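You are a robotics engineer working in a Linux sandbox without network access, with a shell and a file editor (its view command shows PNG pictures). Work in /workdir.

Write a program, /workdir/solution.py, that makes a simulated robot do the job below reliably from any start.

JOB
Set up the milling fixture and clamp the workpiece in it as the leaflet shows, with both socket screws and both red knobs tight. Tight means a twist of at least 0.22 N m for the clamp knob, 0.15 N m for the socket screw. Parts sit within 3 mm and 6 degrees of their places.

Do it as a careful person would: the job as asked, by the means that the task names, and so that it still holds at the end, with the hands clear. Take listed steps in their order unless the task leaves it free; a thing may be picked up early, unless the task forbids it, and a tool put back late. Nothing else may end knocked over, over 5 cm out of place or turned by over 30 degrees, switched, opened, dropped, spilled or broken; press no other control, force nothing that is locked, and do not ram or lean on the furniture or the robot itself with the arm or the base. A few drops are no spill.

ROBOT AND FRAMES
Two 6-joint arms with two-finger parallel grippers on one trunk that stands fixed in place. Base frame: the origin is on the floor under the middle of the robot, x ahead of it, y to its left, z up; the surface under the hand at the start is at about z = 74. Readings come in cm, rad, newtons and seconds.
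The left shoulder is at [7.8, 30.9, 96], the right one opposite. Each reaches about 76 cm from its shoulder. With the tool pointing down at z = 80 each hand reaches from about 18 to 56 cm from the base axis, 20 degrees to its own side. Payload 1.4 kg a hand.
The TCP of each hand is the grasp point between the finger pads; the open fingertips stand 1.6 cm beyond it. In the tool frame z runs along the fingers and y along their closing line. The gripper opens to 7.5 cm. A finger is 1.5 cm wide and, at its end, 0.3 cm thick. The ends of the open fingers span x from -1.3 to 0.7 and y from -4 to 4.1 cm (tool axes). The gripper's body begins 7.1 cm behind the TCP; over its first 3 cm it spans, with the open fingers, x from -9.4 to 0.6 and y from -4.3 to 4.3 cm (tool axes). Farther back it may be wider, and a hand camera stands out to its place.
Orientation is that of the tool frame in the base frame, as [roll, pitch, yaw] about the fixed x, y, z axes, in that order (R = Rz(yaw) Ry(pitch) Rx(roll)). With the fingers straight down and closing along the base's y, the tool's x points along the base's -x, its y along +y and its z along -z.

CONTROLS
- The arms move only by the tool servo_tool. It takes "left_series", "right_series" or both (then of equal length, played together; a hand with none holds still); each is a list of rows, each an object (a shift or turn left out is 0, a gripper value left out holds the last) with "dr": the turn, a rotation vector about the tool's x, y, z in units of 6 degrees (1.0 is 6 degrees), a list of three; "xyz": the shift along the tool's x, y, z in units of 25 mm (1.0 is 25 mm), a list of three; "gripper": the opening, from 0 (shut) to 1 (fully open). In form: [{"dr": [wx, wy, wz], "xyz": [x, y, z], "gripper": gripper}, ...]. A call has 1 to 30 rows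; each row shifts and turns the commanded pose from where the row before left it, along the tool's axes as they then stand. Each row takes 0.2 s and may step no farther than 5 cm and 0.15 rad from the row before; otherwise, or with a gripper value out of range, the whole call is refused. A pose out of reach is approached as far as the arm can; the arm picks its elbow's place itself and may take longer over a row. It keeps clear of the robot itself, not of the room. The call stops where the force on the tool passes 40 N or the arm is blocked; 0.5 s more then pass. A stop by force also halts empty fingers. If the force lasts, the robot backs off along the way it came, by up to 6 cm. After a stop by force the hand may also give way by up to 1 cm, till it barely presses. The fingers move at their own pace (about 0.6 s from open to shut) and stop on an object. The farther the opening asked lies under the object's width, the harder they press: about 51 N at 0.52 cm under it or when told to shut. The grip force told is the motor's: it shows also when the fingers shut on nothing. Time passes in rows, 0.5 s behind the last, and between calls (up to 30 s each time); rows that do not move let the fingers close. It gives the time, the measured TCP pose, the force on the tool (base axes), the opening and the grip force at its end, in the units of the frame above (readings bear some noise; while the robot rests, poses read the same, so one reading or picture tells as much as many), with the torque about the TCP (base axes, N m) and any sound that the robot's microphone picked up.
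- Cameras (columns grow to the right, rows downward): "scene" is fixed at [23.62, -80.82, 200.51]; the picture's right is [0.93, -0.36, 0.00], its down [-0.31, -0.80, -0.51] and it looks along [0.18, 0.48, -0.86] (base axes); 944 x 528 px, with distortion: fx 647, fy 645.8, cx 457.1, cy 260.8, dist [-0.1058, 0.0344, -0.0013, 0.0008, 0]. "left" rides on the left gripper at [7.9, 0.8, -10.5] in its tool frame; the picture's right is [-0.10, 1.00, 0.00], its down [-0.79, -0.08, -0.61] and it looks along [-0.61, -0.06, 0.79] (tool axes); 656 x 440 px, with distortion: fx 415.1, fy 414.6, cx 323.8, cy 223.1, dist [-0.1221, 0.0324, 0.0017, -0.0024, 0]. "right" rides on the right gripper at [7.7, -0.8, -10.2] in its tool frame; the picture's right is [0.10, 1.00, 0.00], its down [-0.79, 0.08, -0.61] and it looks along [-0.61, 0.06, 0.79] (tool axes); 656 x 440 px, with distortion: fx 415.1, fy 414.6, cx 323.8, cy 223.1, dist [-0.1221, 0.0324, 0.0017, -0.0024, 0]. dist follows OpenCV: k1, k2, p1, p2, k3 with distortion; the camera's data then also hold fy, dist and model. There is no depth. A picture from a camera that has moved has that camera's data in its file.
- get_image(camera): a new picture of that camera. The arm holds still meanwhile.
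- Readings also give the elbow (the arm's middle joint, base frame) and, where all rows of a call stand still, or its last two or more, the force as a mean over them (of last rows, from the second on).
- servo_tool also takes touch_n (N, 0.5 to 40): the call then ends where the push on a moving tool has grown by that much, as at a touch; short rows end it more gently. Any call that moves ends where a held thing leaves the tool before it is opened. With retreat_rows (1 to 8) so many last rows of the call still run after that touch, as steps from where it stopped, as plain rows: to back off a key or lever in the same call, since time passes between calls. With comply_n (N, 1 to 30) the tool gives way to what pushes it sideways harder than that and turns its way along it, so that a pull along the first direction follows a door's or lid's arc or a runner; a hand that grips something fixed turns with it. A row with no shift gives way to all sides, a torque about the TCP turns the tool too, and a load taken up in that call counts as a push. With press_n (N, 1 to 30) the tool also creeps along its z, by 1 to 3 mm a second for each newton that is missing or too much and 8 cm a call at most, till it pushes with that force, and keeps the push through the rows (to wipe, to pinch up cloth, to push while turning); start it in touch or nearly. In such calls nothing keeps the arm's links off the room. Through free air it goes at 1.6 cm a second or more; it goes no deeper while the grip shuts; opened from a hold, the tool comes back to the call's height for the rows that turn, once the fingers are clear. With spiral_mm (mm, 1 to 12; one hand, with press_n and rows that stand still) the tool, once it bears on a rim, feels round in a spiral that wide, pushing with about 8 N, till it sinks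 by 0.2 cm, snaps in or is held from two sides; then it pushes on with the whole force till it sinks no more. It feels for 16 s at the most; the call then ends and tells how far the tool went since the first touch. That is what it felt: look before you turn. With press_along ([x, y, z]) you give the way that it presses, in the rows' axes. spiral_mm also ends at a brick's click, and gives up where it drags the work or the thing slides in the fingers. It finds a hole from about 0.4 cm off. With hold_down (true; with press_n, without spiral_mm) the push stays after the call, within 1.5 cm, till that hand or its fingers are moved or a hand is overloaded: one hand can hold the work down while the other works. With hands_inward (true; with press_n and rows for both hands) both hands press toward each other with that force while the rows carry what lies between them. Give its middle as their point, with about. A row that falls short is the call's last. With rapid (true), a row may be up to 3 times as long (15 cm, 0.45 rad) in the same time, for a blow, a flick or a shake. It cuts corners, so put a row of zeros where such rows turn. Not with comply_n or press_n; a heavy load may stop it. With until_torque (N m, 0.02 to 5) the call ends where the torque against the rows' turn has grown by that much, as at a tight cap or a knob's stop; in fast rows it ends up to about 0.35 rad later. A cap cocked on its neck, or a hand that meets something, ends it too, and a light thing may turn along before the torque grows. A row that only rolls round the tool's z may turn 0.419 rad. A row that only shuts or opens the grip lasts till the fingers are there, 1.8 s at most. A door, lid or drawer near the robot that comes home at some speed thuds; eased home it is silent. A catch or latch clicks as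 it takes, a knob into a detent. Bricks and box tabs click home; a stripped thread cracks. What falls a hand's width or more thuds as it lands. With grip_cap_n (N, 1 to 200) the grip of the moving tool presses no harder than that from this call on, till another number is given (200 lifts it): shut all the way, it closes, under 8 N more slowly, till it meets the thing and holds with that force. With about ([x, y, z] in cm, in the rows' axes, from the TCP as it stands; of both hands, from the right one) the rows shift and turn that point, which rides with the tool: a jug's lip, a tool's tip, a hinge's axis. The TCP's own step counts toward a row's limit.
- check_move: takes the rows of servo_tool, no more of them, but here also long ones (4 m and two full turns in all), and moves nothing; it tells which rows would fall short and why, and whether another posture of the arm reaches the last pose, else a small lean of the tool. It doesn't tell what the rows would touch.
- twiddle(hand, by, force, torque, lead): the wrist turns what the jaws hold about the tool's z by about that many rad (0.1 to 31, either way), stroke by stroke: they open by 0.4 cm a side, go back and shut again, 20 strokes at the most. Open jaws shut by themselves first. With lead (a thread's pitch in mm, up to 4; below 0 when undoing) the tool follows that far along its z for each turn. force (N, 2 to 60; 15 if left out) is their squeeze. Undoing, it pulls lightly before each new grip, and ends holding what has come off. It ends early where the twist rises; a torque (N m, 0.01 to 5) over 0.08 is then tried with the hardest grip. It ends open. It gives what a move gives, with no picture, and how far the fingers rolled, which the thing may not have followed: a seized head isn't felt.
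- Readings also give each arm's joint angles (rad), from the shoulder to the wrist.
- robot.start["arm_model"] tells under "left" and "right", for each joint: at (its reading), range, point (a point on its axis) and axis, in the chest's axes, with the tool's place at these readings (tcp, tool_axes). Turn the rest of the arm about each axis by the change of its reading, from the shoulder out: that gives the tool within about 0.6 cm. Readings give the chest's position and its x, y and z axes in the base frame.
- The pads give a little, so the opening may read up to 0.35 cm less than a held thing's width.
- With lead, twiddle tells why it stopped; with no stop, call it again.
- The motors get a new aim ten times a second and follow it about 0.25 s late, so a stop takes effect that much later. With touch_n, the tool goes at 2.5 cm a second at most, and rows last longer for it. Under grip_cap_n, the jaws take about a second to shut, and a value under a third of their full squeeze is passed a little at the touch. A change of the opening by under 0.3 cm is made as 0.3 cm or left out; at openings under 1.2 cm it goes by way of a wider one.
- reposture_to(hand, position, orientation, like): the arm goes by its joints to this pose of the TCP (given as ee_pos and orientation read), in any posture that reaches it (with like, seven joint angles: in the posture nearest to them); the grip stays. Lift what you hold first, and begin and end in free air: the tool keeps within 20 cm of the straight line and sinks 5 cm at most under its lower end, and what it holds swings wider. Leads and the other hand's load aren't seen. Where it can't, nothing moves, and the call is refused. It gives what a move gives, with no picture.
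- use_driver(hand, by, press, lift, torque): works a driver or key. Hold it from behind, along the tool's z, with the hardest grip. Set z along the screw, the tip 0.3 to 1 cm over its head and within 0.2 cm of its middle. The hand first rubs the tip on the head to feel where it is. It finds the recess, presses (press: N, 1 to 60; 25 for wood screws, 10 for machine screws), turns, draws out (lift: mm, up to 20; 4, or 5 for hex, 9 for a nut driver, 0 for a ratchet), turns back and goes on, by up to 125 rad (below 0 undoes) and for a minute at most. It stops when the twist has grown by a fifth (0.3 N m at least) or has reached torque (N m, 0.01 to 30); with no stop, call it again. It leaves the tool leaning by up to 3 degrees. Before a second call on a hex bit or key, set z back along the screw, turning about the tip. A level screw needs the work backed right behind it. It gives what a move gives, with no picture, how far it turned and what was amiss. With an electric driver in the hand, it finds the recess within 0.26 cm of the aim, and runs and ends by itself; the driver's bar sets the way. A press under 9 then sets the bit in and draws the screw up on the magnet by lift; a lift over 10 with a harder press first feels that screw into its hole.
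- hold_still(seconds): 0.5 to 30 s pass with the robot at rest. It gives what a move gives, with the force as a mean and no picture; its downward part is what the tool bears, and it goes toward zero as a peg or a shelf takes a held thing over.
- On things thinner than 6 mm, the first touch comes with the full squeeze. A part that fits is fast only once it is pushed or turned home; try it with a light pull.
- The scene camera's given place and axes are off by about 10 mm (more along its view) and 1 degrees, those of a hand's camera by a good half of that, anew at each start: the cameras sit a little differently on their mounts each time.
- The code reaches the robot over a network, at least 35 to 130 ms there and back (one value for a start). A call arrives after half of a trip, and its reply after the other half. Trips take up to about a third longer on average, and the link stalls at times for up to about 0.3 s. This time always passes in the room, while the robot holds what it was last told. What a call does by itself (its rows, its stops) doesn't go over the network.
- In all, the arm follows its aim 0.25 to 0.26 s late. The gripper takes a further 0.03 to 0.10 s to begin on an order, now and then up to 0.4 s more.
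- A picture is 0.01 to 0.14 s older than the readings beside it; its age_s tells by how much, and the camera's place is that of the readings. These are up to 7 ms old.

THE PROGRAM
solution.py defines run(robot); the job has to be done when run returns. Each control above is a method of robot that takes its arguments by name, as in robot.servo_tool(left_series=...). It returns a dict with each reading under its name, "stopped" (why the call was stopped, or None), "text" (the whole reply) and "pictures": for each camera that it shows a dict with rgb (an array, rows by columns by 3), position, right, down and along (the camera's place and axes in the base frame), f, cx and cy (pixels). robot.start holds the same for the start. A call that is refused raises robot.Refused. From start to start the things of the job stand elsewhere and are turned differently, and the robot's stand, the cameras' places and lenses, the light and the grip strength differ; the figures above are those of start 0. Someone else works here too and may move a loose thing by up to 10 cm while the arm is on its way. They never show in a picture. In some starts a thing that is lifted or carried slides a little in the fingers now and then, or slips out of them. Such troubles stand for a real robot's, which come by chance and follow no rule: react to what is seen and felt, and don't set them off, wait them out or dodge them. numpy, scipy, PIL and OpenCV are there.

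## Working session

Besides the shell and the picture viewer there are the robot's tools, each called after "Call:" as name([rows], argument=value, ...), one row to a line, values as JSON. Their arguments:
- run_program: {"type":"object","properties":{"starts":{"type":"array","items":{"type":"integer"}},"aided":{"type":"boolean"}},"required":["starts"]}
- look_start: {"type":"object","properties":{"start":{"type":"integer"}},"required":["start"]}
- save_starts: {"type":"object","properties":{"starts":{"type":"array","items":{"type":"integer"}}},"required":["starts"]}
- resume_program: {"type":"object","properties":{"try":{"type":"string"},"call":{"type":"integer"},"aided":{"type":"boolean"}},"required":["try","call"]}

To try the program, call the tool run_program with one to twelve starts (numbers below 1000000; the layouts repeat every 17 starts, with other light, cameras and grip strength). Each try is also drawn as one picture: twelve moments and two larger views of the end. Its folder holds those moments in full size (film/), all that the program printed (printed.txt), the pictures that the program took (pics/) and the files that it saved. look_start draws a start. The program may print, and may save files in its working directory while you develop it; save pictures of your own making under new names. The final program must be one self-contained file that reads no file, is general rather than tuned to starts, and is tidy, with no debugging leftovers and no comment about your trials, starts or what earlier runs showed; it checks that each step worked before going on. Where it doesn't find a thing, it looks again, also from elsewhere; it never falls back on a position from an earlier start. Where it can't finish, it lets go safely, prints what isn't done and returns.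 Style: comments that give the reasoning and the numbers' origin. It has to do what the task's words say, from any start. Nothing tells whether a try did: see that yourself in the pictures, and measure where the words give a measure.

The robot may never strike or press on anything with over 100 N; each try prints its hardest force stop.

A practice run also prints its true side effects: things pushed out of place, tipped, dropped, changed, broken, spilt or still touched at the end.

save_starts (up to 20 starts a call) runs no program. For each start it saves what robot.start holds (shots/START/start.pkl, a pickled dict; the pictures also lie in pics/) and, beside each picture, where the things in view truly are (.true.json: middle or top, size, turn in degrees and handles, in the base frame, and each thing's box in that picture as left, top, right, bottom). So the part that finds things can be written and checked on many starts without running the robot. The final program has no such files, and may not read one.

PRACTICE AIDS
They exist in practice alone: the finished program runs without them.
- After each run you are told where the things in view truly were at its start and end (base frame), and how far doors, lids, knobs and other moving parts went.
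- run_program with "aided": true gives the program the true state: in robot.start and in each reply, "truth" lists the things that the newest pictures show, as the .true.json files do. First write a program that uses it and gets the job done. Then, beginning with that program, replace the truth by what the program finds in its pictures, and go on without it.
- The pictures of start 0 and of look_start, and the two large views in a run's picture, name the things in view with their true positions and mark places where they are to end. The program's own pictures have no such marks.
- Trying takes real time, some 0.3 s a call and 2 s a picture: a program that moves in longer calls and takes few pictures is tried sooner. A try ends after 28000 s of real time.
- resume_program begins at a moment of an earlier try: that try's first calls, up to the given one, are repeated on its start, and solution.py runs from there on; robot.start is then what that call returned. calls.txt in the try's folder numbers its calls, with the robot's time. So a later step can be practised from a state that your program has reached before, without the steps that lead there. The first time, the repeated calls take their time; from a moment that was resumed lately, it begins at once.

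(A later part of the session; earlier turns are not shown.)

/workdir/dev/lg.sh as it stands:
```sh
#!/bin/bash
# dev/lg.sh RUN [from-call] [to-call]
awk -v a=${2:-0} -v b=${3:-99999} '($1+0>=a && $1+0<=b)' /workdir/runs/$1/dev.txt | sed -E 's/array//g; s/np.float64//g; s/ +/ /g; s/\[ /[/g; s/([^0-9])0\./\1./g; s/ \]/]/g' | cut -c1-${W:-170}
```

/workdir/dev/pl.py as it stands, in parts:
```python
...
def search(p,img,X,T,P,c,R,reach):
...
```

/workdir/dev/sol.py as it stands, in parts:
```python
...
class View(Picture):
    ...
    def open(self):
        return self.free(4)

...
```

```bash
cd /workdir && W=150 dev/lg.sh 037_start45 | head -70
```

```text
 144 267 survey knob:.79 knob:.78 post:.73 block:.73 post:.72 asher:.68 x key:.67 block:.65 block:.64 screw:.64 utton:.63 piece:.63 clamp:.62 utton:.6
 144 267 == ck 144 setting block
 149 306 sight setting block left cost 2.6 r0 lean 36 q [.85 .85 .41] off [.12 -.4 .1] ERR[.13 -.26 .1] y37 t0 #1
 156 319 grip miss [.06 -.02 -.1] opening 5.92
 159 325 STOPPED stopped in row 10 (left hand): the held thing left the tool; the commanded pose is now the measured one
 159 325 TROUBLE the setting block slipped out of the fingers
 174 348 survey 
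 306 562 survey 
 444 794 survey 
 584 1025 survey 
 725 1248 survey 
 725 1248 == ck 725 end
```

```bash
cd /workdir && for r in 034_start3 035_start20 036_start42 037_start34 037_start45 037_start38; do echo $r $(ls runs/$r | sed 's/_[0-9]*\././' | sort | uniq -c | tr -s ' \n' ' '); done; du -sh runs; ls dev | tr '\n' ' '; wc -l dev/src/*.py | tail -1; grep -c unchecked dev/src/20_arm.py; W=150 dev/lg.sh 037_start38 | head -40
```

```text
034_start3 1 calls.txt 2 ck.pkl 1 dev.txt 1 film.png 1 log.pkl 12 o.jpg 1 printed.txt 12 search.pkl 1 solution.py 12 v.pkl
035_start20 1 calls.txt 9 ck.pkl 1 dev.txt 1 film.png 82 o.jpg 1 printed.txt 1 solution.py 82 v.pkl
036_start42 1 calls.txt 4 ck.pkl 1 dev.txt 1 film.png 146 o.jpg 1 printed.txt 1 solution.py 146 v.pkl
037_start34 1 calls.txt 1 dev.txt 1 film.png 96 o.jpg 1 printed.txt 1 solution.py 87 v.pkl
037_start45 1 calls.txt 1 dev.txt 1 film.png 1 o.jpg 1 printed.txt 1 solution.py 1 v.pkl
037_start38 1 calls.txt 1 dev.txt 1 film.png 22 o.jpg 1 printed.txt 1 solution.py 22 v.pkl
5.7G	runs
D.pkl D2.pkl D3.pkl an1.py an2.py ba.py build.sh c1.py c2.py c3.py c4.py c5.py c6.py c7.py c8.py calls.py data.py e1.py e10.py e11.py e12.py e13.py e14.py e15.py e2.py e3.py e4.py e5.py e6.py e7.py e8.py e9.py ed.py getviews.py kid.py kid2.py kid3.py kid4.py lg.sh lib0.py lib1.py mock.py p7.py p7b.py p8.py p9.py pl.py pose.py rec.py replay.py rows.py sheet.py sights.pkl sights2.pkl sol.py src t1.py t10.py t11.py t12.py t13.py t14.py t15.py t16.py t17.py t18.py t19.py t2.py t20.py t21.py t22.py t23.py t24.py t25.py t26.py t27.py t3.py t4.py t5.py t6.py t7.py t8.py t9.py tip.py tips.pkl tips.py truth.py u.py   2678 total
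5
 138 225 survey knob:.79 knob:.79 block:.75 asher:.73 piece:.72 post:.72 block:.71 utton:.69 clamp:.66 screw:.66 post:.66 asher:.64 block:.63 x key:.6
 138 225 == ck 138 setting block
 144 272 sight setting block right cost 1.5 r0 lean 24 q [.81 .81 .54] off [-.01 .04 .04] ERR[.01 -.11 .04] y10 t0 #1
 148 280 grip miss [.06 .11 .1] opening 2.32
 154 295 hand .89 [-. -.07 .06] reg 139 .87 [-.07 -.06 -.03] at [-.4 -.24 1.2] ERR[. -.02 .1] y90 t1 #2
 158 301 poise 4 [.04 .02] [.1 .1 .2] 1.42
 160 303 hand .94 [-. . -.02] reg 152 .87 [-.08 -.03 -.09] at [.61 .24 1.23] ERR[-.02 .04 .03] y90 t2 #3
 167 313 poise 7 [.07 -.] [.2 -.1 .1] 1.29
 168 316 probe [.07 .02 .03] [-1.4 -.2 3.]
 170 318 hand .76 [.04 -.05 .26] reg 0 .00 [-.08 -.03 -.09] at ERR[.05 -.04 .03] y90 t0 #4
 172 320 hand .80 [-. -. -.04] reg 137 .86 [-.11 -. -.08] at [.13 -.03 .05] ERR[.03 -.02 .05] y90 t0 #5
 172 320 square [.13 .05 .] .26
 181 333 hand .80 [.04 -.06 .13] reg 138 .85 [-.1 -.04 -.1] at [.06 . .05] ERR[-.03 .01 .05] y90 t1 #6
 181 333 square [.06 .08 .] .24
 188 344 check .89 [.11 -.01] .37 ERR[.01 -.01 .] y90 t0 #7
 188 344 == ck 188 socket screw
 193 357 sight socket screw right cost 5.1 r0 lean 33 q [.7 .7 .27] off [-.16 -.11 .17] ERR[-.17 -.23 .27] y-29 t81 #8
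 197 365 grip miss [.19 .07 -.03] opening 1.16
 203 379 hand .73 [-.15 .05 -1.06] reg 61 .66 [.01 -.04 .06] at [.08 .26 2.02] ERR[-. .03 .12] y120 t1 #9
 205 383 poise 2 [-.03 -.02] [.5 .8 -.] 2.22
 206 386 probe [-.14 -.21 -.59] [.2 .8 .]
 207 388 through [-.33 -.45 .52] [-.2 .6 .6]
 213 398 down 5 [-.03 .05] [.3 -. -.1] .50 [.06 .24 .35] [-.7 -2.2 4.9]
 215 400 hand 1.00 [-.07 -.03 -1.46] reg 149 .81 [.02 -.09 -.15] at [.02 .3 -1.6] ERR[.03 .05 -.] y120 t1 #10
 220 410 down 3 [-.02 .] [.5 .8 .2] .49 [-.05 .17 .16] [-1.2 -1.7 4.8]
 222 412 hand .88 [-.06 -.21 -3.48] reg 163 .85 [.07 -.1 -.09] at [-.12 .37 -1.36] ERR[-.05 .09 .14] y120 t1 #11
 230 426 down 6 [-.05 -.] [-.5 .2 -.1] 1.15 [.14 .6 1.14] [-2.1 -2.2 7.1]
 232 428 hand .89 [.15 .1 1.51] reg 173 .81 [.11 -.28 -.13] at [.29 .38 -.5] ERR[.02 -.08 -.1] y120 t5 #12
 236 437 down 2 [-.01 -.05] [-.3 -.1 .1] 1.17 [.49 . 1.17] [-1.6 -.5 5.3]
 238 438 hand .66 [.29 .02 1.44] reg 171 .80 [.01 -.07 -.18] at [.42 -.13 -.89] ERR[.14 -.17 -.4] y120 t4 #13
 246 451 check .26 [-.15 .31] .00 ERR[3.45 1.31 -.1] y146 t10 #14
 249 459 check .09 [.1 -.02] .00 ERR[3.7 .98 -.1] y146 t10 #15
 252 464 check .07 [-.04 -.73] .00 ERR[3.56 .27 -.1] y146 t10 #16
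 268 491 survey 
 271 496 block .72 [-2.18 -.64] 1.00 ERR[.1 -.12 -.25] y132 t0 #17
 271 496 TROUBLE the setting block doesn't stay in its place
 276 510 sight socket screw right fetch lean 30 q [.72 .52 .45] off [-2.31 .13 -1.94] ERR[1.29 1.13 -2.04] y146 t10 #18
 281 521 sight socket screw right fetch lean 6 q [.72 .54 .4] off [-1.4 -1.25 2.] ERR[-.11 -.12 -.03] y146 t10 #19
 286 534 sight socket screw right fetch lean 29 q [.57 .53 .37] off [-.13 -.12 .16] ERR[-.25 -.23 .12] y146 t10 #20
 292 547 grip miss [-.09 -.02 -.07] opening 1.19
```

```bash
cd /workdir && cat dev/sheet.py; python3 dev/sheet.py 037_start38:9,10,11,12,13,14; cat dev/src/30_view.py | sed -n 60,176p
```

```text
import sys,cv2,numpy as np,glob
ims=[]
for a in sys.argv[1:]:
    d,ks=a.split(':'); d=glob.glob(f'/workdir/runs/{d}')[0] if '_' in d else a
    for k in ks.split(','):
        im=cv2.imread(f'{d}/o_{k}.jpg'); cv2.putText(im,d.split('/')[-1],(60,20),0,.6,(0,255,255),1); ims.append(im)
n=3 if len(ims)<10 else 4
while len(ims)%n: ims.append(ims[0]*0)
im=np.vstack([np.hstack(ims[i:i+n]) for i in range(0,len(ims),n)])
if n==4: im=cv2.resize(im,None,fx=.77,fy=.77,interpolation=cv2.INTER_AREA)
cv2.imwrite('/workdir/v/a.png',im)
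        self.middle = np.array([shot["cx"], shot["cy"]]) + self.BORDER
        self.size = np.array(shot["rgb"].shape[1::-1]) + 2 * self.BORDER
        lens = lambda c: np.array([[shot["f"], 0, c[0]], [0, shot["fy"], c[1]], [0, 0, 1]])
        maps = cv2.initUndistortRectifyMap(lens(self.middle - self.BORDER), np.array(shot["dist"], float),
                                           None, lens(self.middle), tuple(self.size), cv2.CV_32FC1)
        rgb = np.ascontiguousarray(shot["rgb"], np.uint8)
        self.rgb = cv2.remap(rgb, *maps, cv2.INTER_CUBIC, borderMode=cv2.BORDER_REPLICATE)
        self.inside = cv2.remap(np.ones(rgb.shape[:2], np.uint8), *maps, cv2.INTER_NEAREST) > 0

    @property
    def tool(self):
        return self.mend @ self.arm.stand @ self.arm.chain.tool(self.arm.true(self.links))

    @property
    def camera(self):
        return self.tool @ self.arm.eye

    def free(self, grow):
        """The pixels that the hand itself doesn't cover."""
        return self.inside & (self.paint([apply(inv(self.arm.eye), X) for X in hand_outline(self.opening)], grow) == 0)

    def open(self):
        return self.free(4)

    def image(self):
        return cv2.GaussianBlur(self.rgb.astype(np.float32) ** GAMMA, (0, 0), .7) ** (1 / GAMMA)


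class Patch(Picture):
    """A view redrawn on the xy plane of a frame, `half` cm to each side, `step` cm a pixel."""

    def __init__(self, view, frame, half, step):
        self.view, self.frame, self.step = view, frame, step
        camera = view.camera
        eye = apply(inv(frame), [camera[:3, 3]])[0]
        self.camera = pose(camera[:3, 3], frame[:3, :3] * [1, -1, -1])
        self.size = 2 * np.ceil(np.broadcast_to(half, 2) / step).astype(int) + 1
        self.focal, self.middle = eye[2] / step, (self.size - 1) / 2 + eye[:2] * [1, -1] / step
        ends = np.array([[0, 0], [1, 0], [1, 1], [0, 1]], np.float32) * self.size
        seen = self.rays(ends) @ self.camera[:3, :3].T @ camera[:3, :3]
        square = (seen * np.r_[view.focal, 1] + seen[:, 2:] * np.r_[view.middle, 0])
        self.warp = np.linalg.lstsq(np.c_[ends, np.ones(4)], square, rcond=None)[0].T
        self.fine = int(np.clip(step * view.focal[0] / norm(eye) + .5, 1, 5))
        ahead = np.tensordot(self.warp[2, :2], np.meshgrid(*map(np.arange, self.size)), 1) + self.warp[2, 2] > 0
        self.open = (self.redrawn(view.open) > .9) & ahead

    def redrawn(self, image):
        """Drawn finer first and then averaged, so that nothing thin is lost."""
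        k = self.fine
        warp = self.warp @ [[1 / k, 0, .5 / k - .5], [0, 1 / k, .5 / k - .5], [0, 0, 1]]
        fine = cv2.warpPerspective(image.astype(np.float32, copy=False), warp, tuple(self.size * k),
                                   flags=cv2.INTER_LINEAR | cv2.WARP_INVERSE_MAP)
        return cv2.resize(fine, tuple(self.size), interpolation=cv2.INTER_AREA)

    def image(self):
        return self.redrawn(self.view.image)

    def place(self, column, row):
        return apply(self.frame, [level((np.array([column, row]) - (self.size - 1) / 2) * [1, -1] * self.step)])[0]


def sample(image, pixels, method=cv2.INTER_LINEAR):
    """The image's values at pixels (... x 2); 0 outside it."""
    flat = np.asarray(pixels, np.float32).reshape(-1, 2)
    wide = np.resize(flat, (len(flat) // 1024 + 1, 1024, 2))     # remap takes no longer rows
    values = cv2.remap(image.view(np.uint8) if image.dtype == bool else image, wide, None, method)
    return values.reshape(-1, *image.shape[2:])[:len(flat)].reshape(pixels.shape[:-1] + image.shape[2:])


def coloured(image, table, colour):
    """The pixels of a colour. Judged against the table's, which takes out light and cast.

    The bounds lie between the clusters that the things form in log(R/G) and log(B/G).
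    """
    shade = image / table + .03
    red, blue, light = np.log(shade[..., 0] / shade[..., 1]), np.log(shade[..., 2] / shade[..., 1]), shade.mean(-1)
    grey = (abs(red) < .3) & (abs(blue) < .3)
    return {"red": (red > .45) & (blue > -.35),
            "blue": (blue > .35) & (red < -.15),
            "yellow": (blue < -.62) & (red > .05),
            "wood": (blue > -.7) & (blue < -.17) & (red > .14) & (red < .6),
            "black": grey & (light < np.where(red + blue > .08, .7, .45)),
            "steel": grey & (red + blue > .07) & (light > .35),
            "table": (abs(red) < .04) & (abs(blue) < .05) & (light > .45)}[colour]


def find_edges(image, pixels, normals, contrast, reach):
    """Search along each normal for a clear step nearby; gives its offset (px) and its height.

    `contrast` weighs the channels of a step outward; where it is zero any step counts.
    """
    offsets = np.arange(-reach - 1, reach + 1.01, .5)
    along = normals[:, None, ::-1] * [1, -1]
    across = pixels[:, None] + offsets[:, None] * normals[:, None]
    profile = sum(sample(image, across + k * along) ** GAMMA for k in (-1, 0, 1)) / 3
    # Only in linear light does a blurred edge stay in its place; the scale is kept as in the picture.
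    profile /= GAMMA * (profile.mean(1, keepdims=True) + 500) ** (1 - 1 / GAMMA)
    slope = profile[:, 2:] - profile[:, :-2]
    step = np.where(contrast.any(1)[:, None], (slope * contrast[:, None]).sum(2), norm(slope))
    a, b, c = step[:, :-2], step[:, 1:-1], step[:, 2:]
    peaks = np.where((b >= a) & (b >= c) & (b > 0), b, 0)
    row, best = np.arange(len(step)), (peaks / (peaks + 25) * np.exp(-(offsets[2:-2] / reach) ** 2)).argmax(1)
    a, b, c = a[row, best], b[row, best], c[row, best]
    return offsets[best + 2] + .5 * np.clip(.5 * (a - c) / np.minimum(a - 2 * b + c, -1e-6), -1, 1), peaks[row, best]


def edge_rows(view, camera, X, normals, pivot):
    """How far points move along their picture normals (px) for a nudge about the pivot."""
    Y = apply(inv(camera), X)
    flat = normals * view.focal / Y[:, 2:]
    g = np.c_[flat, -(flat * Y[:, :2]).sum(1) / Y[:, 2]] @ camera[:3, :3].T
    return np.c_[g, np.cross(X - pivot, g)]
```

View /workdir/v/a.png

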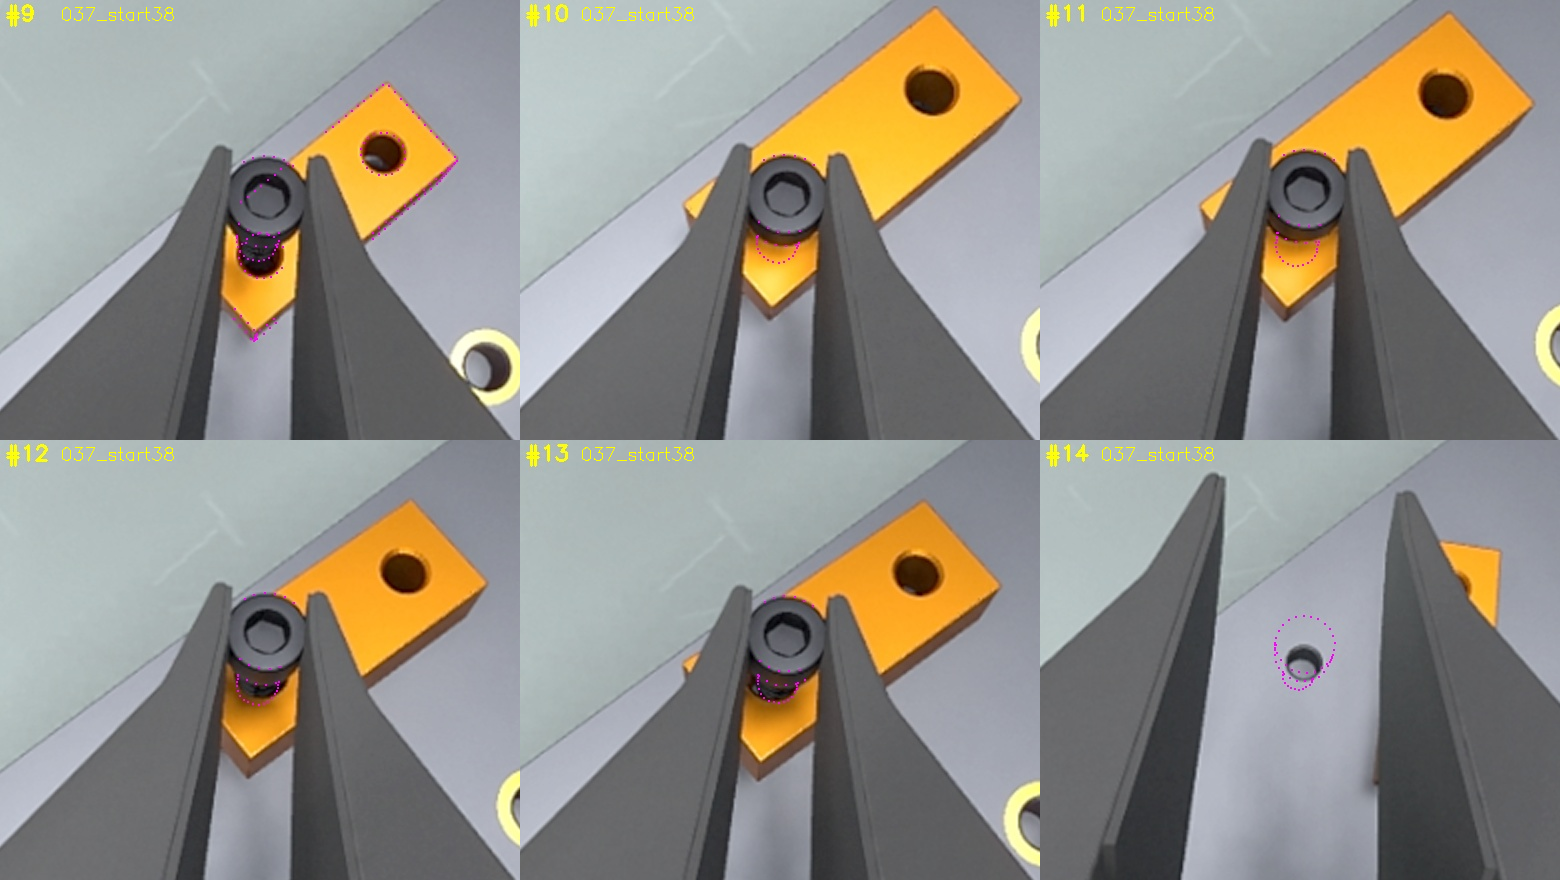

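```bash
cd /workdir && W=140 dev/lg.sh 037_start40 | grep -v "poise\|probe" | sed -n '1,200p' | awk 'NR>8' | cut -c1-140 | head -64
```

```text
 183 317 hand .93 [-.19 .17 .03] reg 0 .00 [. . .] at ERR[.07 .34 .15] y90 t1 #3
 185 325 laid [-.04 .18 .23 -.01 . .]
 195 342 sight setting block right cost 3.2 r0 lean 36 q [.85 .85 .32] off [-.02 -.23 .19] ERR[.04 .05 .19] y90 t0 #4
 201 354 grip miss [.21 -.1 .12] opening 5.92
 206 364 hand .95 [-.14 .02 -1.13] reg 124 .65 [.09 .1 -.05] at [-.16 -.19 .96] ERR[.14 .02 -.04] y90 t1 #5
 210 370 hand .90 [-.13 .16 -.35] reg 0 .00 [.09 .1 -.05] at ERR[.38 -.01 -.02] y90 t1 #6
 212 372 hand .69 [.01 -.01 .] reg 118 .73 [.05 .12 -.07] at [.04 .13 -.03] ERR[.34 .03 -.03] y90 t1 #7
 212 372 square [-.05 .13 .] .34
 219 383 hand .93 [-.11 .14 -.04] reg 119 .72 [.06 .12 -.08] at [.13 .03 -.03] ERR[.42 .04 -.13] y89 t1 #8
 219 383 square [.05 .03 .] .02
 226 394 check .92 [-.22 .08] -.85 ERR[-.02 -.02 .] y89 t0 #9
 226 394 == ck 226 socket screw
 232 414 sight socket screw right cost 15.2 r1 lean 9 q [.69 .69 .46] off [.03 -.13 .1] ERR[-.12 -.07 .2] y-88 t81 #10
 238 425 grip miss [.02 .1 -.17] opening 1.16
 243 437 hand .61 [-. .03 .6] reg 0 .00 [. -.01 -.] at ERR[-.37 -.05 .34] y108 t82 #11
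 245 441 laid [.11 -.08 .25 . -.02 -.]
 254 456 sight socket screw right cost 6.8 r0 lean 39 q [.78 .78 .52] off [-.11 .07 .15] ERR[-.5 -.11 .22] y106 t81 #12
 260 467 grip miss [.11 .14 -.08] opening 1.16
 267 483 hand .77 [.12 -. -2.58] reg 147 .78 [-. .12 -.05] at [-.5 -.13 1.62] ERR[.06 .05 .02] y-135 t1 #13
 275 494 hand .77 [.06 -.08 .29] reg 124 .69 [-.03 .12 -.07] at [.12 .22 1.33] ERR[-.01 -.1 .03] y-135 t1 #14
 278 501 through [-.5 -.05 .3] [-2.4 -1.6 .3]
 281 506 down 2 [.03 .03] [-.2 -.3 -.2] .69 [.26 .28 .18] [-2.6 -1. 2.3]
 283 508 hand .48 [-.05 -.08 2.08] reg 93 .58 [.02 .07 -.01] at [.28 .18 -1.36] ERR[.51 .2 -.06] y-129 t38 #15
 287 516 down 2 [-.02 .01] [-.4 .3 .2] .97 [.13 .17 .68] [-2.8 -1.5 5.9]
 289 518 hand .43 [-.14 -.2 -.33] reg 107 .64 [.05 .1 -.04] at [.1 .2 -.8] ERR[.49 .3 -.1] y-128 t37 #16
 293 526 down 2 [-.03 -.01] [-.5 -.1 -.1] .60 [.23 .08 .37] [-4.4 -2.1 5.]
 295 527 hand .39 [-.36 -.35 -.41] reg 113 .67 [.07 .08 -.03] at [.24 .07 -1.31] ERR[.52 .37 -.61] y-129 t38 #17
 303 541 down 6 [.03 .03] [.2 . -.1] 1.11 [.1 .15 .06] [-2.9 -2.3 4.4]
 305 543 hand .33 [-.63 -.51 -.39] reg 110 .65 [.07 .07 -.02] at [.08 .11 -1.63] ERR[.57 .3 -.93] y-128 t39 #18
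 311 551 check .56 [1.18 .66] .00 ERR[1.68 .86 -1.] y-128 t40 #19
 315 558 check .44 [.52 -.06] .00 ERR[1.02 .14 -1.] y-128 t40 #20
 318 563 check .36 [.57 -.2] .00 ERR[1.07 . -1.] y-128 t40 #21
 321 567 block .60 [-2.17 2.45] 1.00 ERR[.1 -.04 -.22] y-47 t0 #22
 321 567 TROUBLE the setting block doesn't stay in its place
 328 592 sight socket screw left fetch lean 42 q [.43 .26 .21] off [1.25 -2.78 -.71] ERR[2.93 -1.92 -1.71] y-128 t40 #23
 332 599 sight socket screw left fetch lean 33 q [.44 .41 .33] off [-.75 -2.43 -1.25] ERR[.93 -1.57 -2.25] y-128 t40 #24
 359 654 survey 
 359 654 == ck 359 setting block
 365 680 sight setting block left cost 12.5 r1 lean 30 q [.77 .7 .25] off [.04 -.08 -.02] ERR[-. -.01 -.02] y-47 t0 #25
 371 691 grip miss [.29 .01 .19] opening 2.32
 377 704 hand .74 [-.13 .01 -2.45] reg 0 .00 [-.03 .01 -.01] at ERR[. -.21 .13] y-45 t1 #26
 380 709 laid [.05 -.06 .19 -.01 -.01 -.]
 392 737 sight setting block right cost 3.2 r0 lean 36 q [.79 .79 .34] off [-.03 .17 .16] ERR[.01 .02 .16] y-45 t0 #27
 397 747 grip miss [-.01 .15 -.] opening 5.92
 402 758 hand .74 [-.22 .19 -1.23] reg 126 .66 [.06 .13 -.04] at [.02 -.16 .79] ERR[.22 .04 -.01] y-90 t1 #28
 409 769 hand .82 [-.14 .18 -.15] reg 0 .00 [.06 .13 -.04] at ERR[.42 .04 -.09] y-90 t1 #29
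 411 771 hand .82 [.01 -.01 .09] reg 118 .71 [.09 .1 -.05] at [.34 -. -.04] ERR[.44 -. -.14] y-90 t1 #30
 411 771 square [.24 -.01 .] .18
 417 780 hand .84 [-.06 .08 -.1] reg 118 .68 [.04 .15 -.06] at [-.01 .1 -.04] ERR[.4 -.01 -.14] y-90 t2 #31
 417 780 square [-.11 .1 .] -.00
 427 794 hand .92 [.39 -.22 19.81] reg 105 .68 [.07 .12 -.05] at [.11 .09 .09] ERR[.28 -. -.16] y-88 t12 #32
 427 794 square [.22 .1 .05] .59
 445 821 check .85 [-.19 .09] 1.93 ERR[.01 -.01 .] y-88 t0 #33
 445 821 == ck 445 socket screw
 450 834 sight socket screw right slide 22.2 lean 51 q [.6 .6 .16] off [-.05 -.21 .02] ERR[-.25 -.28 .13] y79 t81 #34
 459 850 pressed [.14 .12 .17] [-2.8 -.1 1.7]
 461 858 slid [-12.56 -7.25 .] [-11.8 -7.43 .92] [2.7 -1.4 -.5] want [6.44 -43.42] .00
 476 882 survey screw:.65[9. -44.]
 481 900 sight socket screw right cost 17.1 r1 lean 29 q [.55 .55 .24] off [-.24 -.15 .04] ERR[-.53 -.29 .14] y-180 t82 #35
 488 912 STOPPED stopped in row 1 (right hand): the force on the tool passed its limit at 40 N (the readings are from after the stop); the c
 488 912 grip miss [-.15 -.14 -.04] opening .68
 496 930 sight socket screw right cost 18.5 r1 lean 30 q [.74 .57 .26] off [.56 .99 .11] ERR[-.27 -.21 .24] y-177 t82 #36
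 501 944 sight socket screw right cost 18.5 r1 lean 30 q [.72 .71 .23] off [-.07 -.04 .06] ERR[-.34 -.24 .3] y-177 t82 #37
 513 965 grip miss [-.68 -.24 -.67] opening .64
```

```bash
cd /workdir && W=150 dev/lg.sh 037_start35 | grep -v "poise\|probe\|stroke" | awk '/ck .* rest button/{f=1} f' | head -48;  echo; W=150 dev/lg.sh 037_start41 | grep -v "poise\|probe\|stroke" | awk '/ck .* heel post/{n++} n>=2' | head -30
```

```text
 933 1787 == ck 933 rest button
 938 1799 sight rest button left cost 2.9 r0 lean 24 q [.77 .77 .49] off [.09 .07 -.18] ERR[-.13 -.06 -.18] y-52 t0 #49
 943 1808 grip miss [.32 -.02 .24] opening 1.44
 948 1821 hand .66 [-.05 -.06 .92] reg 338 .63 [.05 -.04 -.19] at [.01 -.01 .88] ERR[.12 -.02 -.02] y-82 t0 #50
 957 1838 down [.11 -. .15] [-.6 2.2 7.]
 959 1840 hand .38 [.36 .11 4.74] reg 0 .00 [.05 -.04 -.19] at ERR[.15 -.03 -.03] y-82 t1 #51
 966 1848 check .64 [-.06 .] .00 ERR[-.06 . -.] y-82 t0 #52
 966 1848 == ck 966 rest button
 971 1871 sight rest button left cost 27.9 r1 lean 42 q [.07 .04 .03] off [2.17 .33 -.] ERR[3.06 7.83 -.] y164 t180 #53
 974 1875 sight rest button left cost 27.9 r1 lean 11 q [. -.04 -.04] off [-1.08 -1.51 -.] ERR[-.19 5.99 -.] y164 t180 #54
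 987 1895 survey utton:.53[-.1 30.8]
 992 1916 sight rest button left cost 27.9 r1 lean 42 q [.69 .52 .52] off [.29 .01 -.25] ERR[-.11 -.2 -.25] y164 t180 #55
 997 1927 sight rest button left cost 2.9 r0 lean 24 q [.66 .54 .42] off [.11 .08 .25] ERR[-.01 -.13 .] y164 t180 #56
1003 1949 sight rest button left cost 27.9 r1 lean 42 q [.71 .54 .54] off [-.08 -.07 -.26] ERR[-.09 -.2 -.25] y164 t180 #57
1008 1961 sight rest button left cost 2.9 r0 lean 24 q [.66 .51 .44] off [.08 .08 .22] ERR[-. -.13 -.03] y164 t180 #58
1013 1978 sight rest button left cost 28.3 r1 lean 42 q [.72 .56 .56] off [-.06 -.07 -.22] ERR[-.07 -.2 -.25] y164 t180 #59
1018 1990 sight rest button left cost 2.9 r0 lean 24 q [.66 .49 .47] off [.06 .01 .25] ERR[-.01 -.19 -.] y164 t180 #60
1023 2008 sight rest button left cost 28.0 r1 lean 42 q [.73 .54 .52] off [-.07 -.04 -.25] ERR[-.08 -.23 -.25] y164 t180 #61
1028 2020 sight rest button left cost 2.9 r0 lean 24 q [.65 .55 .46] off [-. .22 .26] ERR[-.08 -.01 .01] y164 t180 #62
1034 2045 sight rest button left cost 27.8 r1 lean 42 q [.72 .56 .56] off [-. -.15 -.26] ERR[-.09 -.16 -.25] y164 t180 #63
1039 2056 sight rest button left cost 2.9 r0 lean 24 q [.65 .54 .45] off [.09 .01 .26] ERR[. -.16 .01] y164 t180 #64
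1044 2077 sight rest button left cost 27.9 r1 lean 42 q [.72 .55 .55] off [-.13 -.04 -.26] ERR[-.13 -.2 -.25] y164 t180 #65
1049 2089 sight rest button left cost 2.9 r0 lean 24 q [.65 .52 .48] off [.1 .08 .24] ERR[-.03 -.11 -.01] y164 t180 #66
1054 2108 sight rest button left cost 28.0 r1 lean 42 q [.73 .55 .55] off [-.06 -.11 -.24] ERR[-.09 -.23 -.25] y164 t180 #67
1059 2120 sight rest button left cost 2.9 r0 lean 24 q [.65 .53 .45] off [.11 .1 .27] ERR[.02 -.13 .02] y164 t180 #68
1065 2142 sight rest button left cost 27.7 r1 lean 42 q [.71 .54 .54] off [-.12 -.06 -.27] ERR[-.1 -.18 -.25] y164 t180 #69
1070 2154 sight rest button left cost 2.9 r0 lean 24 q [.65 .53 .41] off [.08 .06 .26] ERR[-.02 -.12 .01] y164 t180 #70
1075 2176 sight rest button left cost 27.8 r1 lean 42 q [.71 .55 .55] off [-.1 -.07 -.26] ERR[-.12 -.2 -.25] y164 t180 #71
1080 2188 sight rest button left cost 2.9 r0 lean 24 q [.65 .54 .45] off [.13 .09 .25] ERR[.01 -.11 .] y164 t180 #72
1085 2210 sight rest button left cost 27.9 r1 lean 42 q [.72 .55 .55] off [-.14 -.11 -.25] ERR[-.13 -.22 -.25] y164 t180 #73
1090 2222 sight rest button left cost 2.9 r0 lean 24 q [.67 .51 .45] off [.1 .12 .23] ERR[-.03 -.1 -.02] y164 t180 #74
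1096 2241 sight rest button left cost 28.2 r1 lean 42 q [.72 .54 .54] off [-.07 -.1 -.23] ERR[-.1 -.2 -.25] y164 t180 #75
1101 2254 sight rest button left cost 2.9 r0 lean 24 q [.66 .55 .42] off [.06 .2 .23] ERR[-.05 -. -.02] y164 t180 #76
1106 2273 sight rest button left cost 28.3 r1 lean 42 q [.73 .55 .55] off [-.06 -.25 -.23] ERR[-.11 -.25 -.25] y164 t180 #77
1106 2273 == ck 1106 end

1036 1943 == ck 1036 heel post
1041 1957 sight heel post left cost 16.0 r1 lean 36 q [.75 .75 .07] off [.21 -.33 -.18] ERR[.24 -.32 -.18] y-36 t90 #59
1046 1966 grip miss [.06 -.05 -.07] opening 4.12
1051 1978 hand 1.00 [-.02 -.14 -.22] reg 0 .00 [-.01 .01 .] at ERR[.17 .01 -.01] y-133 t92 #60
1053 1982 laid [.22 .07 .03 .01 -.01 .]
1065 2012 sight heel post right cost 4.0 r0 lean 37 q [.73 .58 .25] off [-.2 .24 .15] ERR[-.18 -.09 .14] y-136 t90 #61
1076 2030 grip miss [.08 .04 .17] opening 1.46
1078 2035 STOPPED stopped in row 13 (right hand): the held thing left the tool; the commanded pose is now the measured one
1078 2035 TROUBLE the heel post slipped out of the fingers
1093 2060 survey 
1219 2268 survey 
1351 2483 survey 
1483 2698 survey 
1630 2935 survey 
1630 2935 == ck 1630 end
```

```bash
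cd /workdir && for r in runs/03[5-7]*; do [ -f $r/dev.txt ] && awk -v r=${r#runs/} '/grip miss/{g=$1; gt=$2; n++} / sight /{s=$0} /slipped/{match(s,/(cost [0-9.]+ r[0-9]|fetch)/); print r, "grip#" n, "calls since grip", $1-g, "s", $2-gt, $5,$6, substr(s,RSTART,RLENGTH), st} /STOPPED/{st=$7} END{print "   ", r, n, "grips"}' $r/dev.txt; done | grep -v "^   " ; cat runs/03[5-7]*/dev.txt | grep -c "grip miss"; python3 - <<'EOF'
import glob,re,numpy as np
E=[]
for f in sorted(glob.glob('/workdir/runs/03[5-7]*/dev.txt')):
    L=open(f).read().split('\n'); scr=False
    for i,l in enumerate(L):
        if ' sight ' in l: scr='socket' in l
        if scr and ' hand ' in l and ' at [' in l and 'ERR' in l:
            at=np.array(re.search(r' at \[(.*?)\]',l).group(1).split(),float); e=np.array(re.search(r'ERR\[(.*?)\]',l).group(1).split(),float)
            if at[2]>.3 and np.abs(e).max()<1.5: E.append([*e,float(re.search(r' t(\d+) #',l).group(1))])
E=np.array(E); print(len(E)); print(np.percentile(E,[2,10,25,50,75,90,98],axis=0).round(2))
EOF
python3 dev/sheet.py 037_start35:55,56,57; sed -n 1076,1079p runs/037_start41/calls.txt
```

```text
035_start29 grip#21 calls since grip 2 s 7 workpiece slipped  25
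035_start29 grip#22 calls since grip 2 s 4 workpiece slipped  8
036_start37 grip#5 calls since grip 2 s 4 shoulder pin cost 2.9 r0 7
036_start37 grip#6 calls since grip 2 s 4 shoulder pin cost 7.8 r0 7
037_start34 grip#2 calls since grip 30 s 57 socket screw cost 9.4 r0 9
037_start38 grip#3 calls since grip 7 s 14 socket screw fetch 3
037_start38 grip#4 calls since grip 2 s 8 setting block cost 1.6 r0 24
037_start40 grip#9 calls since grip 2 s 4 socket screw cost 20.0 r1 1
037_start41 grip#10 calls since grip 1 s 2 heel post cost 1.5 r0 7
037_start41 grip#13 calls since grip 2 s 5 heel post cost 4.0 r0 13
037_start45 grip#1 calls since grip 3 s 6 setting block cost 2.6 r0 10
311
83
[[-0.28 -0.29 -0.24  0.  ]
 [-0.13 -0.21 -0.07  1.  ]
 [-0.06 -0.12  0.02  1.5 ]
 [-0.02 -0.04  0.12  3.  ]
 [ 0.02  0.04  0.36 10.  ]
 [ 0.08  0.25  0.66 14.8 ]
 [ 0.19  0.55  0.84 17.72]]
1076 2029.7 s servo_tool
1077 2031.8 s servo_tool
1078 2035.3 s servo_tool
1079 2037.5 s servo_tool
```

View /workdir/v/a.png

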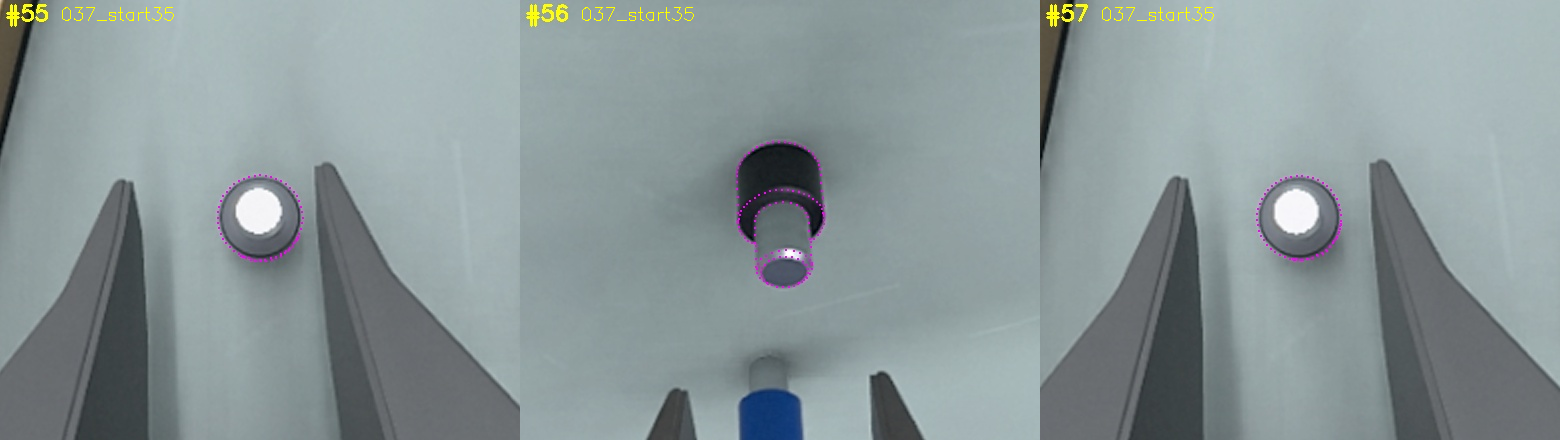

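```bash
cd /workdir && python3 dev/sheet.py 037_start40:14,15,16,18,19,22; W=140 dev/lg.sh 037_start40 513 | grep -v "poise\|probe" | cut -c1-130 | grep -v " hand " | head -40
```

```text
 513 965 grip miss [-.68 -.24 -.67] opening .64
 522 988 sight socket screw right cost 20.0 r1 lean 30 q [.69 .69 .24] off [-.06 .87 -.13] ERR[-.2 -.17 .17] y-178 t82 #38
 529 999 grip miss [-.18 -.05 -.12] opening 2.88
 531 1003 STOPPED stopped in row 1 (right hand): the held thing left the tool; the commanded pose is now the measured one
 531 1003 TROUBLE the socket screw slipped out of the fingers
 546 1026 survey screw:.65[8.1 -42.7]
 551 1043 sight socket screw right cost 16.8 r1 lean 26 q [.69 .69 .44] off [-.17 -.07 .12] ERR[-.42 -.22 .22] y-102 t82 #39
 556 1052 grip miss [.01 -.1 .05] opening 1.16
 564 1069 laid [.09 -.13 .32 -.01 -.01 -.]
 574 1084 sight socket screw right cost 6.9 r0 lean 39 q [.78 .76 .45] off [-.23 -.14 .1] ERR[-.55 -.07 .21] y151 t82 #41
 579 1093 grip miss [.02 -.04 -.1] opening 1.16
 590 1117 through [-.6 -.06 .57] [.2 -.6 .6]
 593 1122 down 2 [.01 -.05] [-.1 -1.2 .1] 1.05 [-.01 .07 .04] [-2.7 -.5 2.6]
 601 1132 check .59 [. .02] .00 ERR[. .02 -.] y-47 t0 #45
 605 1139 block .85 [.03 .06] 1.00 ERR[.02 -.04 -.06] y-92 t0 #46
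 605 1139 == ck 605 socket screw
 724 1333 survey 
 854 1544 survey 
 978 1751 survey 
1110 1968 survey 
1110 1968 == ck 1110 end
```

View /workdir/v/a.png

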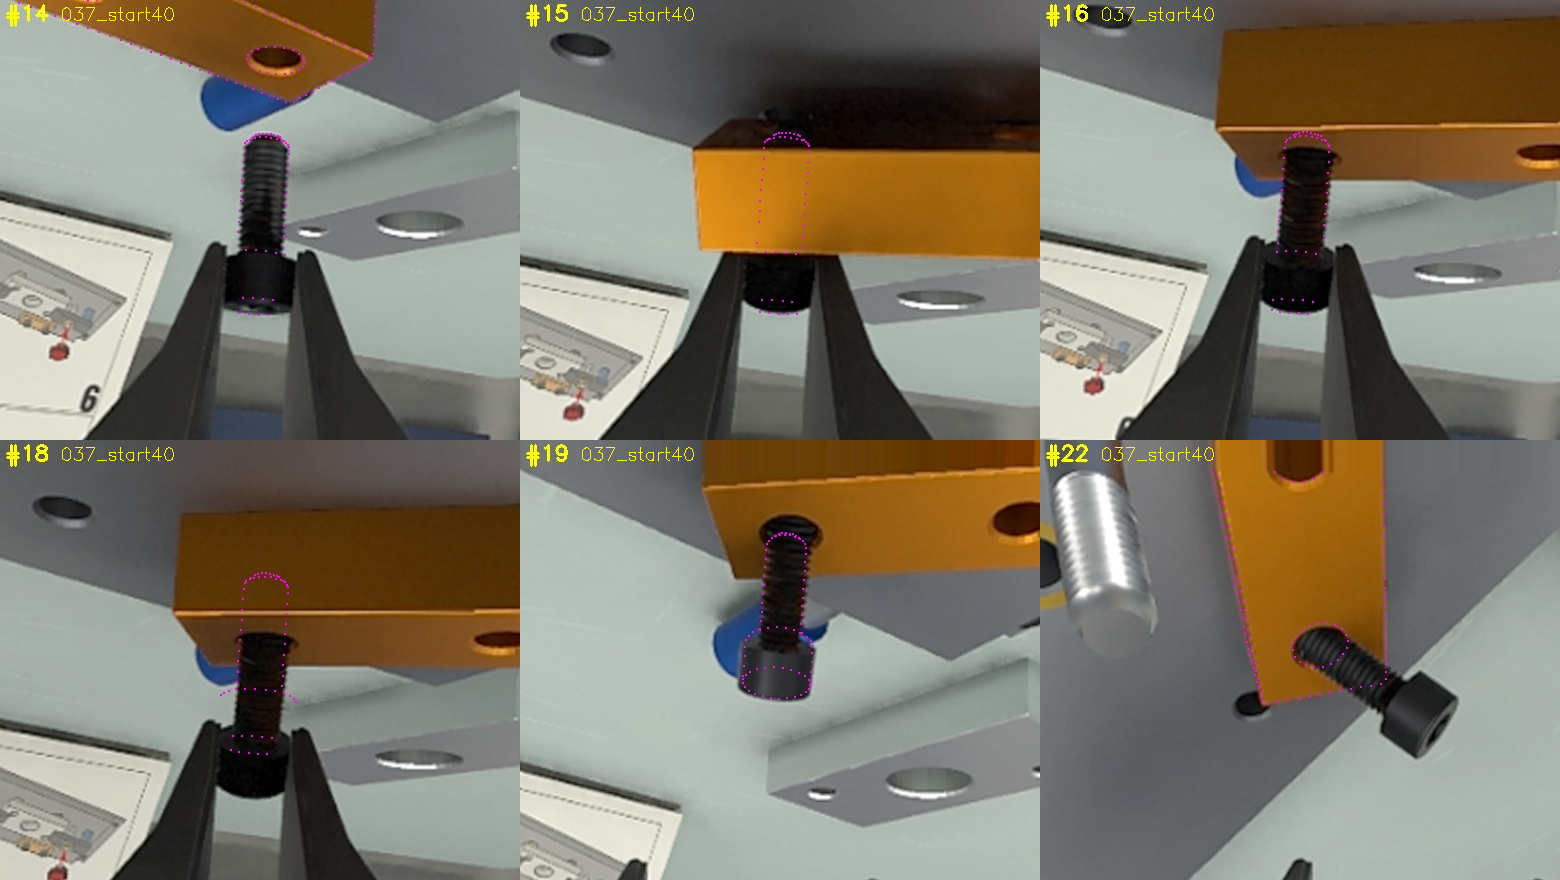

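```bash
cd /workdir && ls runs/*/search_*.pkl runs/*/views_*.pkl 2>/dev/null | awk -F/ '{print $2}' | uniq -c | tr -s ' \n' ' '; sed -n 1,58p dev/src/30_view.py; cat dev/data.py | head -40
```

```text
 7 016_start0 3 016_start4 1 016_start9 1 022_start13 2 022_start4 1 022_start5 1 026_start13 8 026_start4 3 028_start18 3 028_start19 1 028_start22 1 028_start26 1 028_start28 2 028_start30 1 032_start12 1 032_start14 1 032_start16 1 032_start8 4 033_start12 4 034_start0 11 034_start12 12 034_start3 8 034_start8 # --------------------------------------------------------------------------- pictures

GAMMA = 2.2


def camera_pose(shot):
    axes = np.array([shot["right"], shot["down"], shot["along"]], float).T
    return pose(shot["position"], rot(rotvec(axes)))


class Picture:
    """A pinhole picture. It has `camera`, `focal`, `middle`, `size`, `image` and `open`."""

    def pixels(self, X):
        """Pixels of points in the camera's frame."""
        return X[..., :2] / np.maximum(X[..., 2:], .5) * self.focal + self.middle

    def project(self, X):
        return self.pixels(apply(inv(self.camera), X))

    def rays(self, pixels):
        """Directions in the camera's frame."""
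        flat = (np.asarray(pixels, float) - self.middle) / self.focal
        return np.concatenate([flat, np.ones(flat.shape[:-1] + (1,))], -1)

    def on_level(self, pixels, z):
        """Where the pixels' rays meet the height z."""
        C = self.camera
        d = self.rays(pixels) @ C[:3, :3].T
        return C[:3, 3] + d * ((z - C[2, 3]) / np.minimum(d[..., 2:], -1e-3))

    def shows(self, X):
        return sample(self.open, self.project(X), cv2.INTER_NEAREST) > 0

    def paint(self, clouds, grow=0):
        """A mask of the outlines of convex point clouds, given in the camera's frame."""
        mask = np.zeros(self.size[::-1], np.uint8)
        for X in clouds:
            if X[:, 2].max() > 1:
                hull = cv2.convexHull(np.round(self.pixels(X) * 8).astype(np.int32))
                cv2.fillConvexPoly(mask, hull, 1, shift=3)
                if grow:
                    cv2.polylines(mask, [hull], True, 1, 2 * grow + 1, shift=3)
        return mask

    def covered(self, things, grow=0):
        seen = inv(self.camera)
        return self.paint([apply(seen @ thing.T, piece.points) for thing in things for piece in thing.shape.pieces], grow)


class View(Picture):
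    """A hand camera's picture, freed of distortion, with the arm's state at that time."""

    BORDER = np.array([36, 24])     # room for the corners, which the undistortion draws out

    def __init__(self, arm, shot):
        self.arm, self.links, self.opening = arm, arm.links(), arm.opening
        self.mend = pose(arm.shift)     # what the calibration misses here
from replay import *
import json
from sol import *
import sol
np.set_printoptions(precision=2, suppress=True, linewidth=200)
def shot(f):
    j=json.load(open(f[:-4]+'.json')); j['rgb']=cv2.imread(f)[:,:,::-1].copy(); return j
def load(d):
    r=Replay(d); c=Cell(r); V,truth=pickle.load(open(d+'/views.pkl','rb')); views=[]
    for v in V:
        arm=c.arms[v['side']=='left']; w=View(arm,shot(v['file'])); w.links,w.opening=v['links'],v['opening']; w.file=v['file']; views.append(w)
    return c,views,truth
def grid(ims,n):
    ims=list(ims)
    while len(ims)%n: ims.append(ims[0]*0)
    return np.vstack([np.hstack(ims[i:i+n]) for i in range(0,len(ims),n)])
def save(f,im): cv2.imwrite(f,np.clip(im,0,255).astype(np.uint8)[:,:,::-1])
def calibrated(d):
    """cell with a calibration like the program's (cached), views"""
    c,views,truth=load(d); f=d+'/cal.pkl'
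    if os.path.exists(f):
        c.calibration.sights,c.calibration.tips,c.calibration.values=pickle.load(open(f,'rb')); c.calibration.misses(c.calibration.values)
    else:
        for arm in c.arms:
            own=[v for v in views if v.arm is arm]
            if len(own)<8: continue
            c.calibration.tips[arm.side]=fingertip_pixels(own[:13])
            for v in own[:26]:
                if len(c.calibration.sights[arm.side])<13: c.learn_from(v)
            c.calibration.solve()
        pickle.dump((c.calibration.sights,c.calibration.tips,c.calibration.values),open(f,'wb'))
    return c,views
def crop(v,p,half,n=240):
    """upright virtual close-up of point p, +-half cm"""
    C=v.camera; z=unit(p-C[:3,3]); x=np.cross(z,EZ); x=unit(x) if norm(x)>.05 else EY; y=np.cross(z,x)
    g=np.linspace(-half,half,n); X=p+g[None,:,None]*x+g[:,None,None]*y
    U=v.project(X.reshape(-1,3)).reshape(n,n,2).astype(np.float32)
    return cv2.remap(v.rgb,U,None,cv2.INTER_CUBIC)
SH={'rest button':BUTTON,'heel post':POST,'shoulder pin':PIN,'tooling ball':BALL,'socket screw':SCREW,'thick washer':WASHER,'clamp knob':KNOB,'setting block':BLOCK,'aluminum workpiece':WORKPIECE,'strap clamp':STRAP,'plug block':PLUG_BLOCK,'key block':KEY_BLOCK,'yellow hex key':KEY}
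def true_things(s):
```

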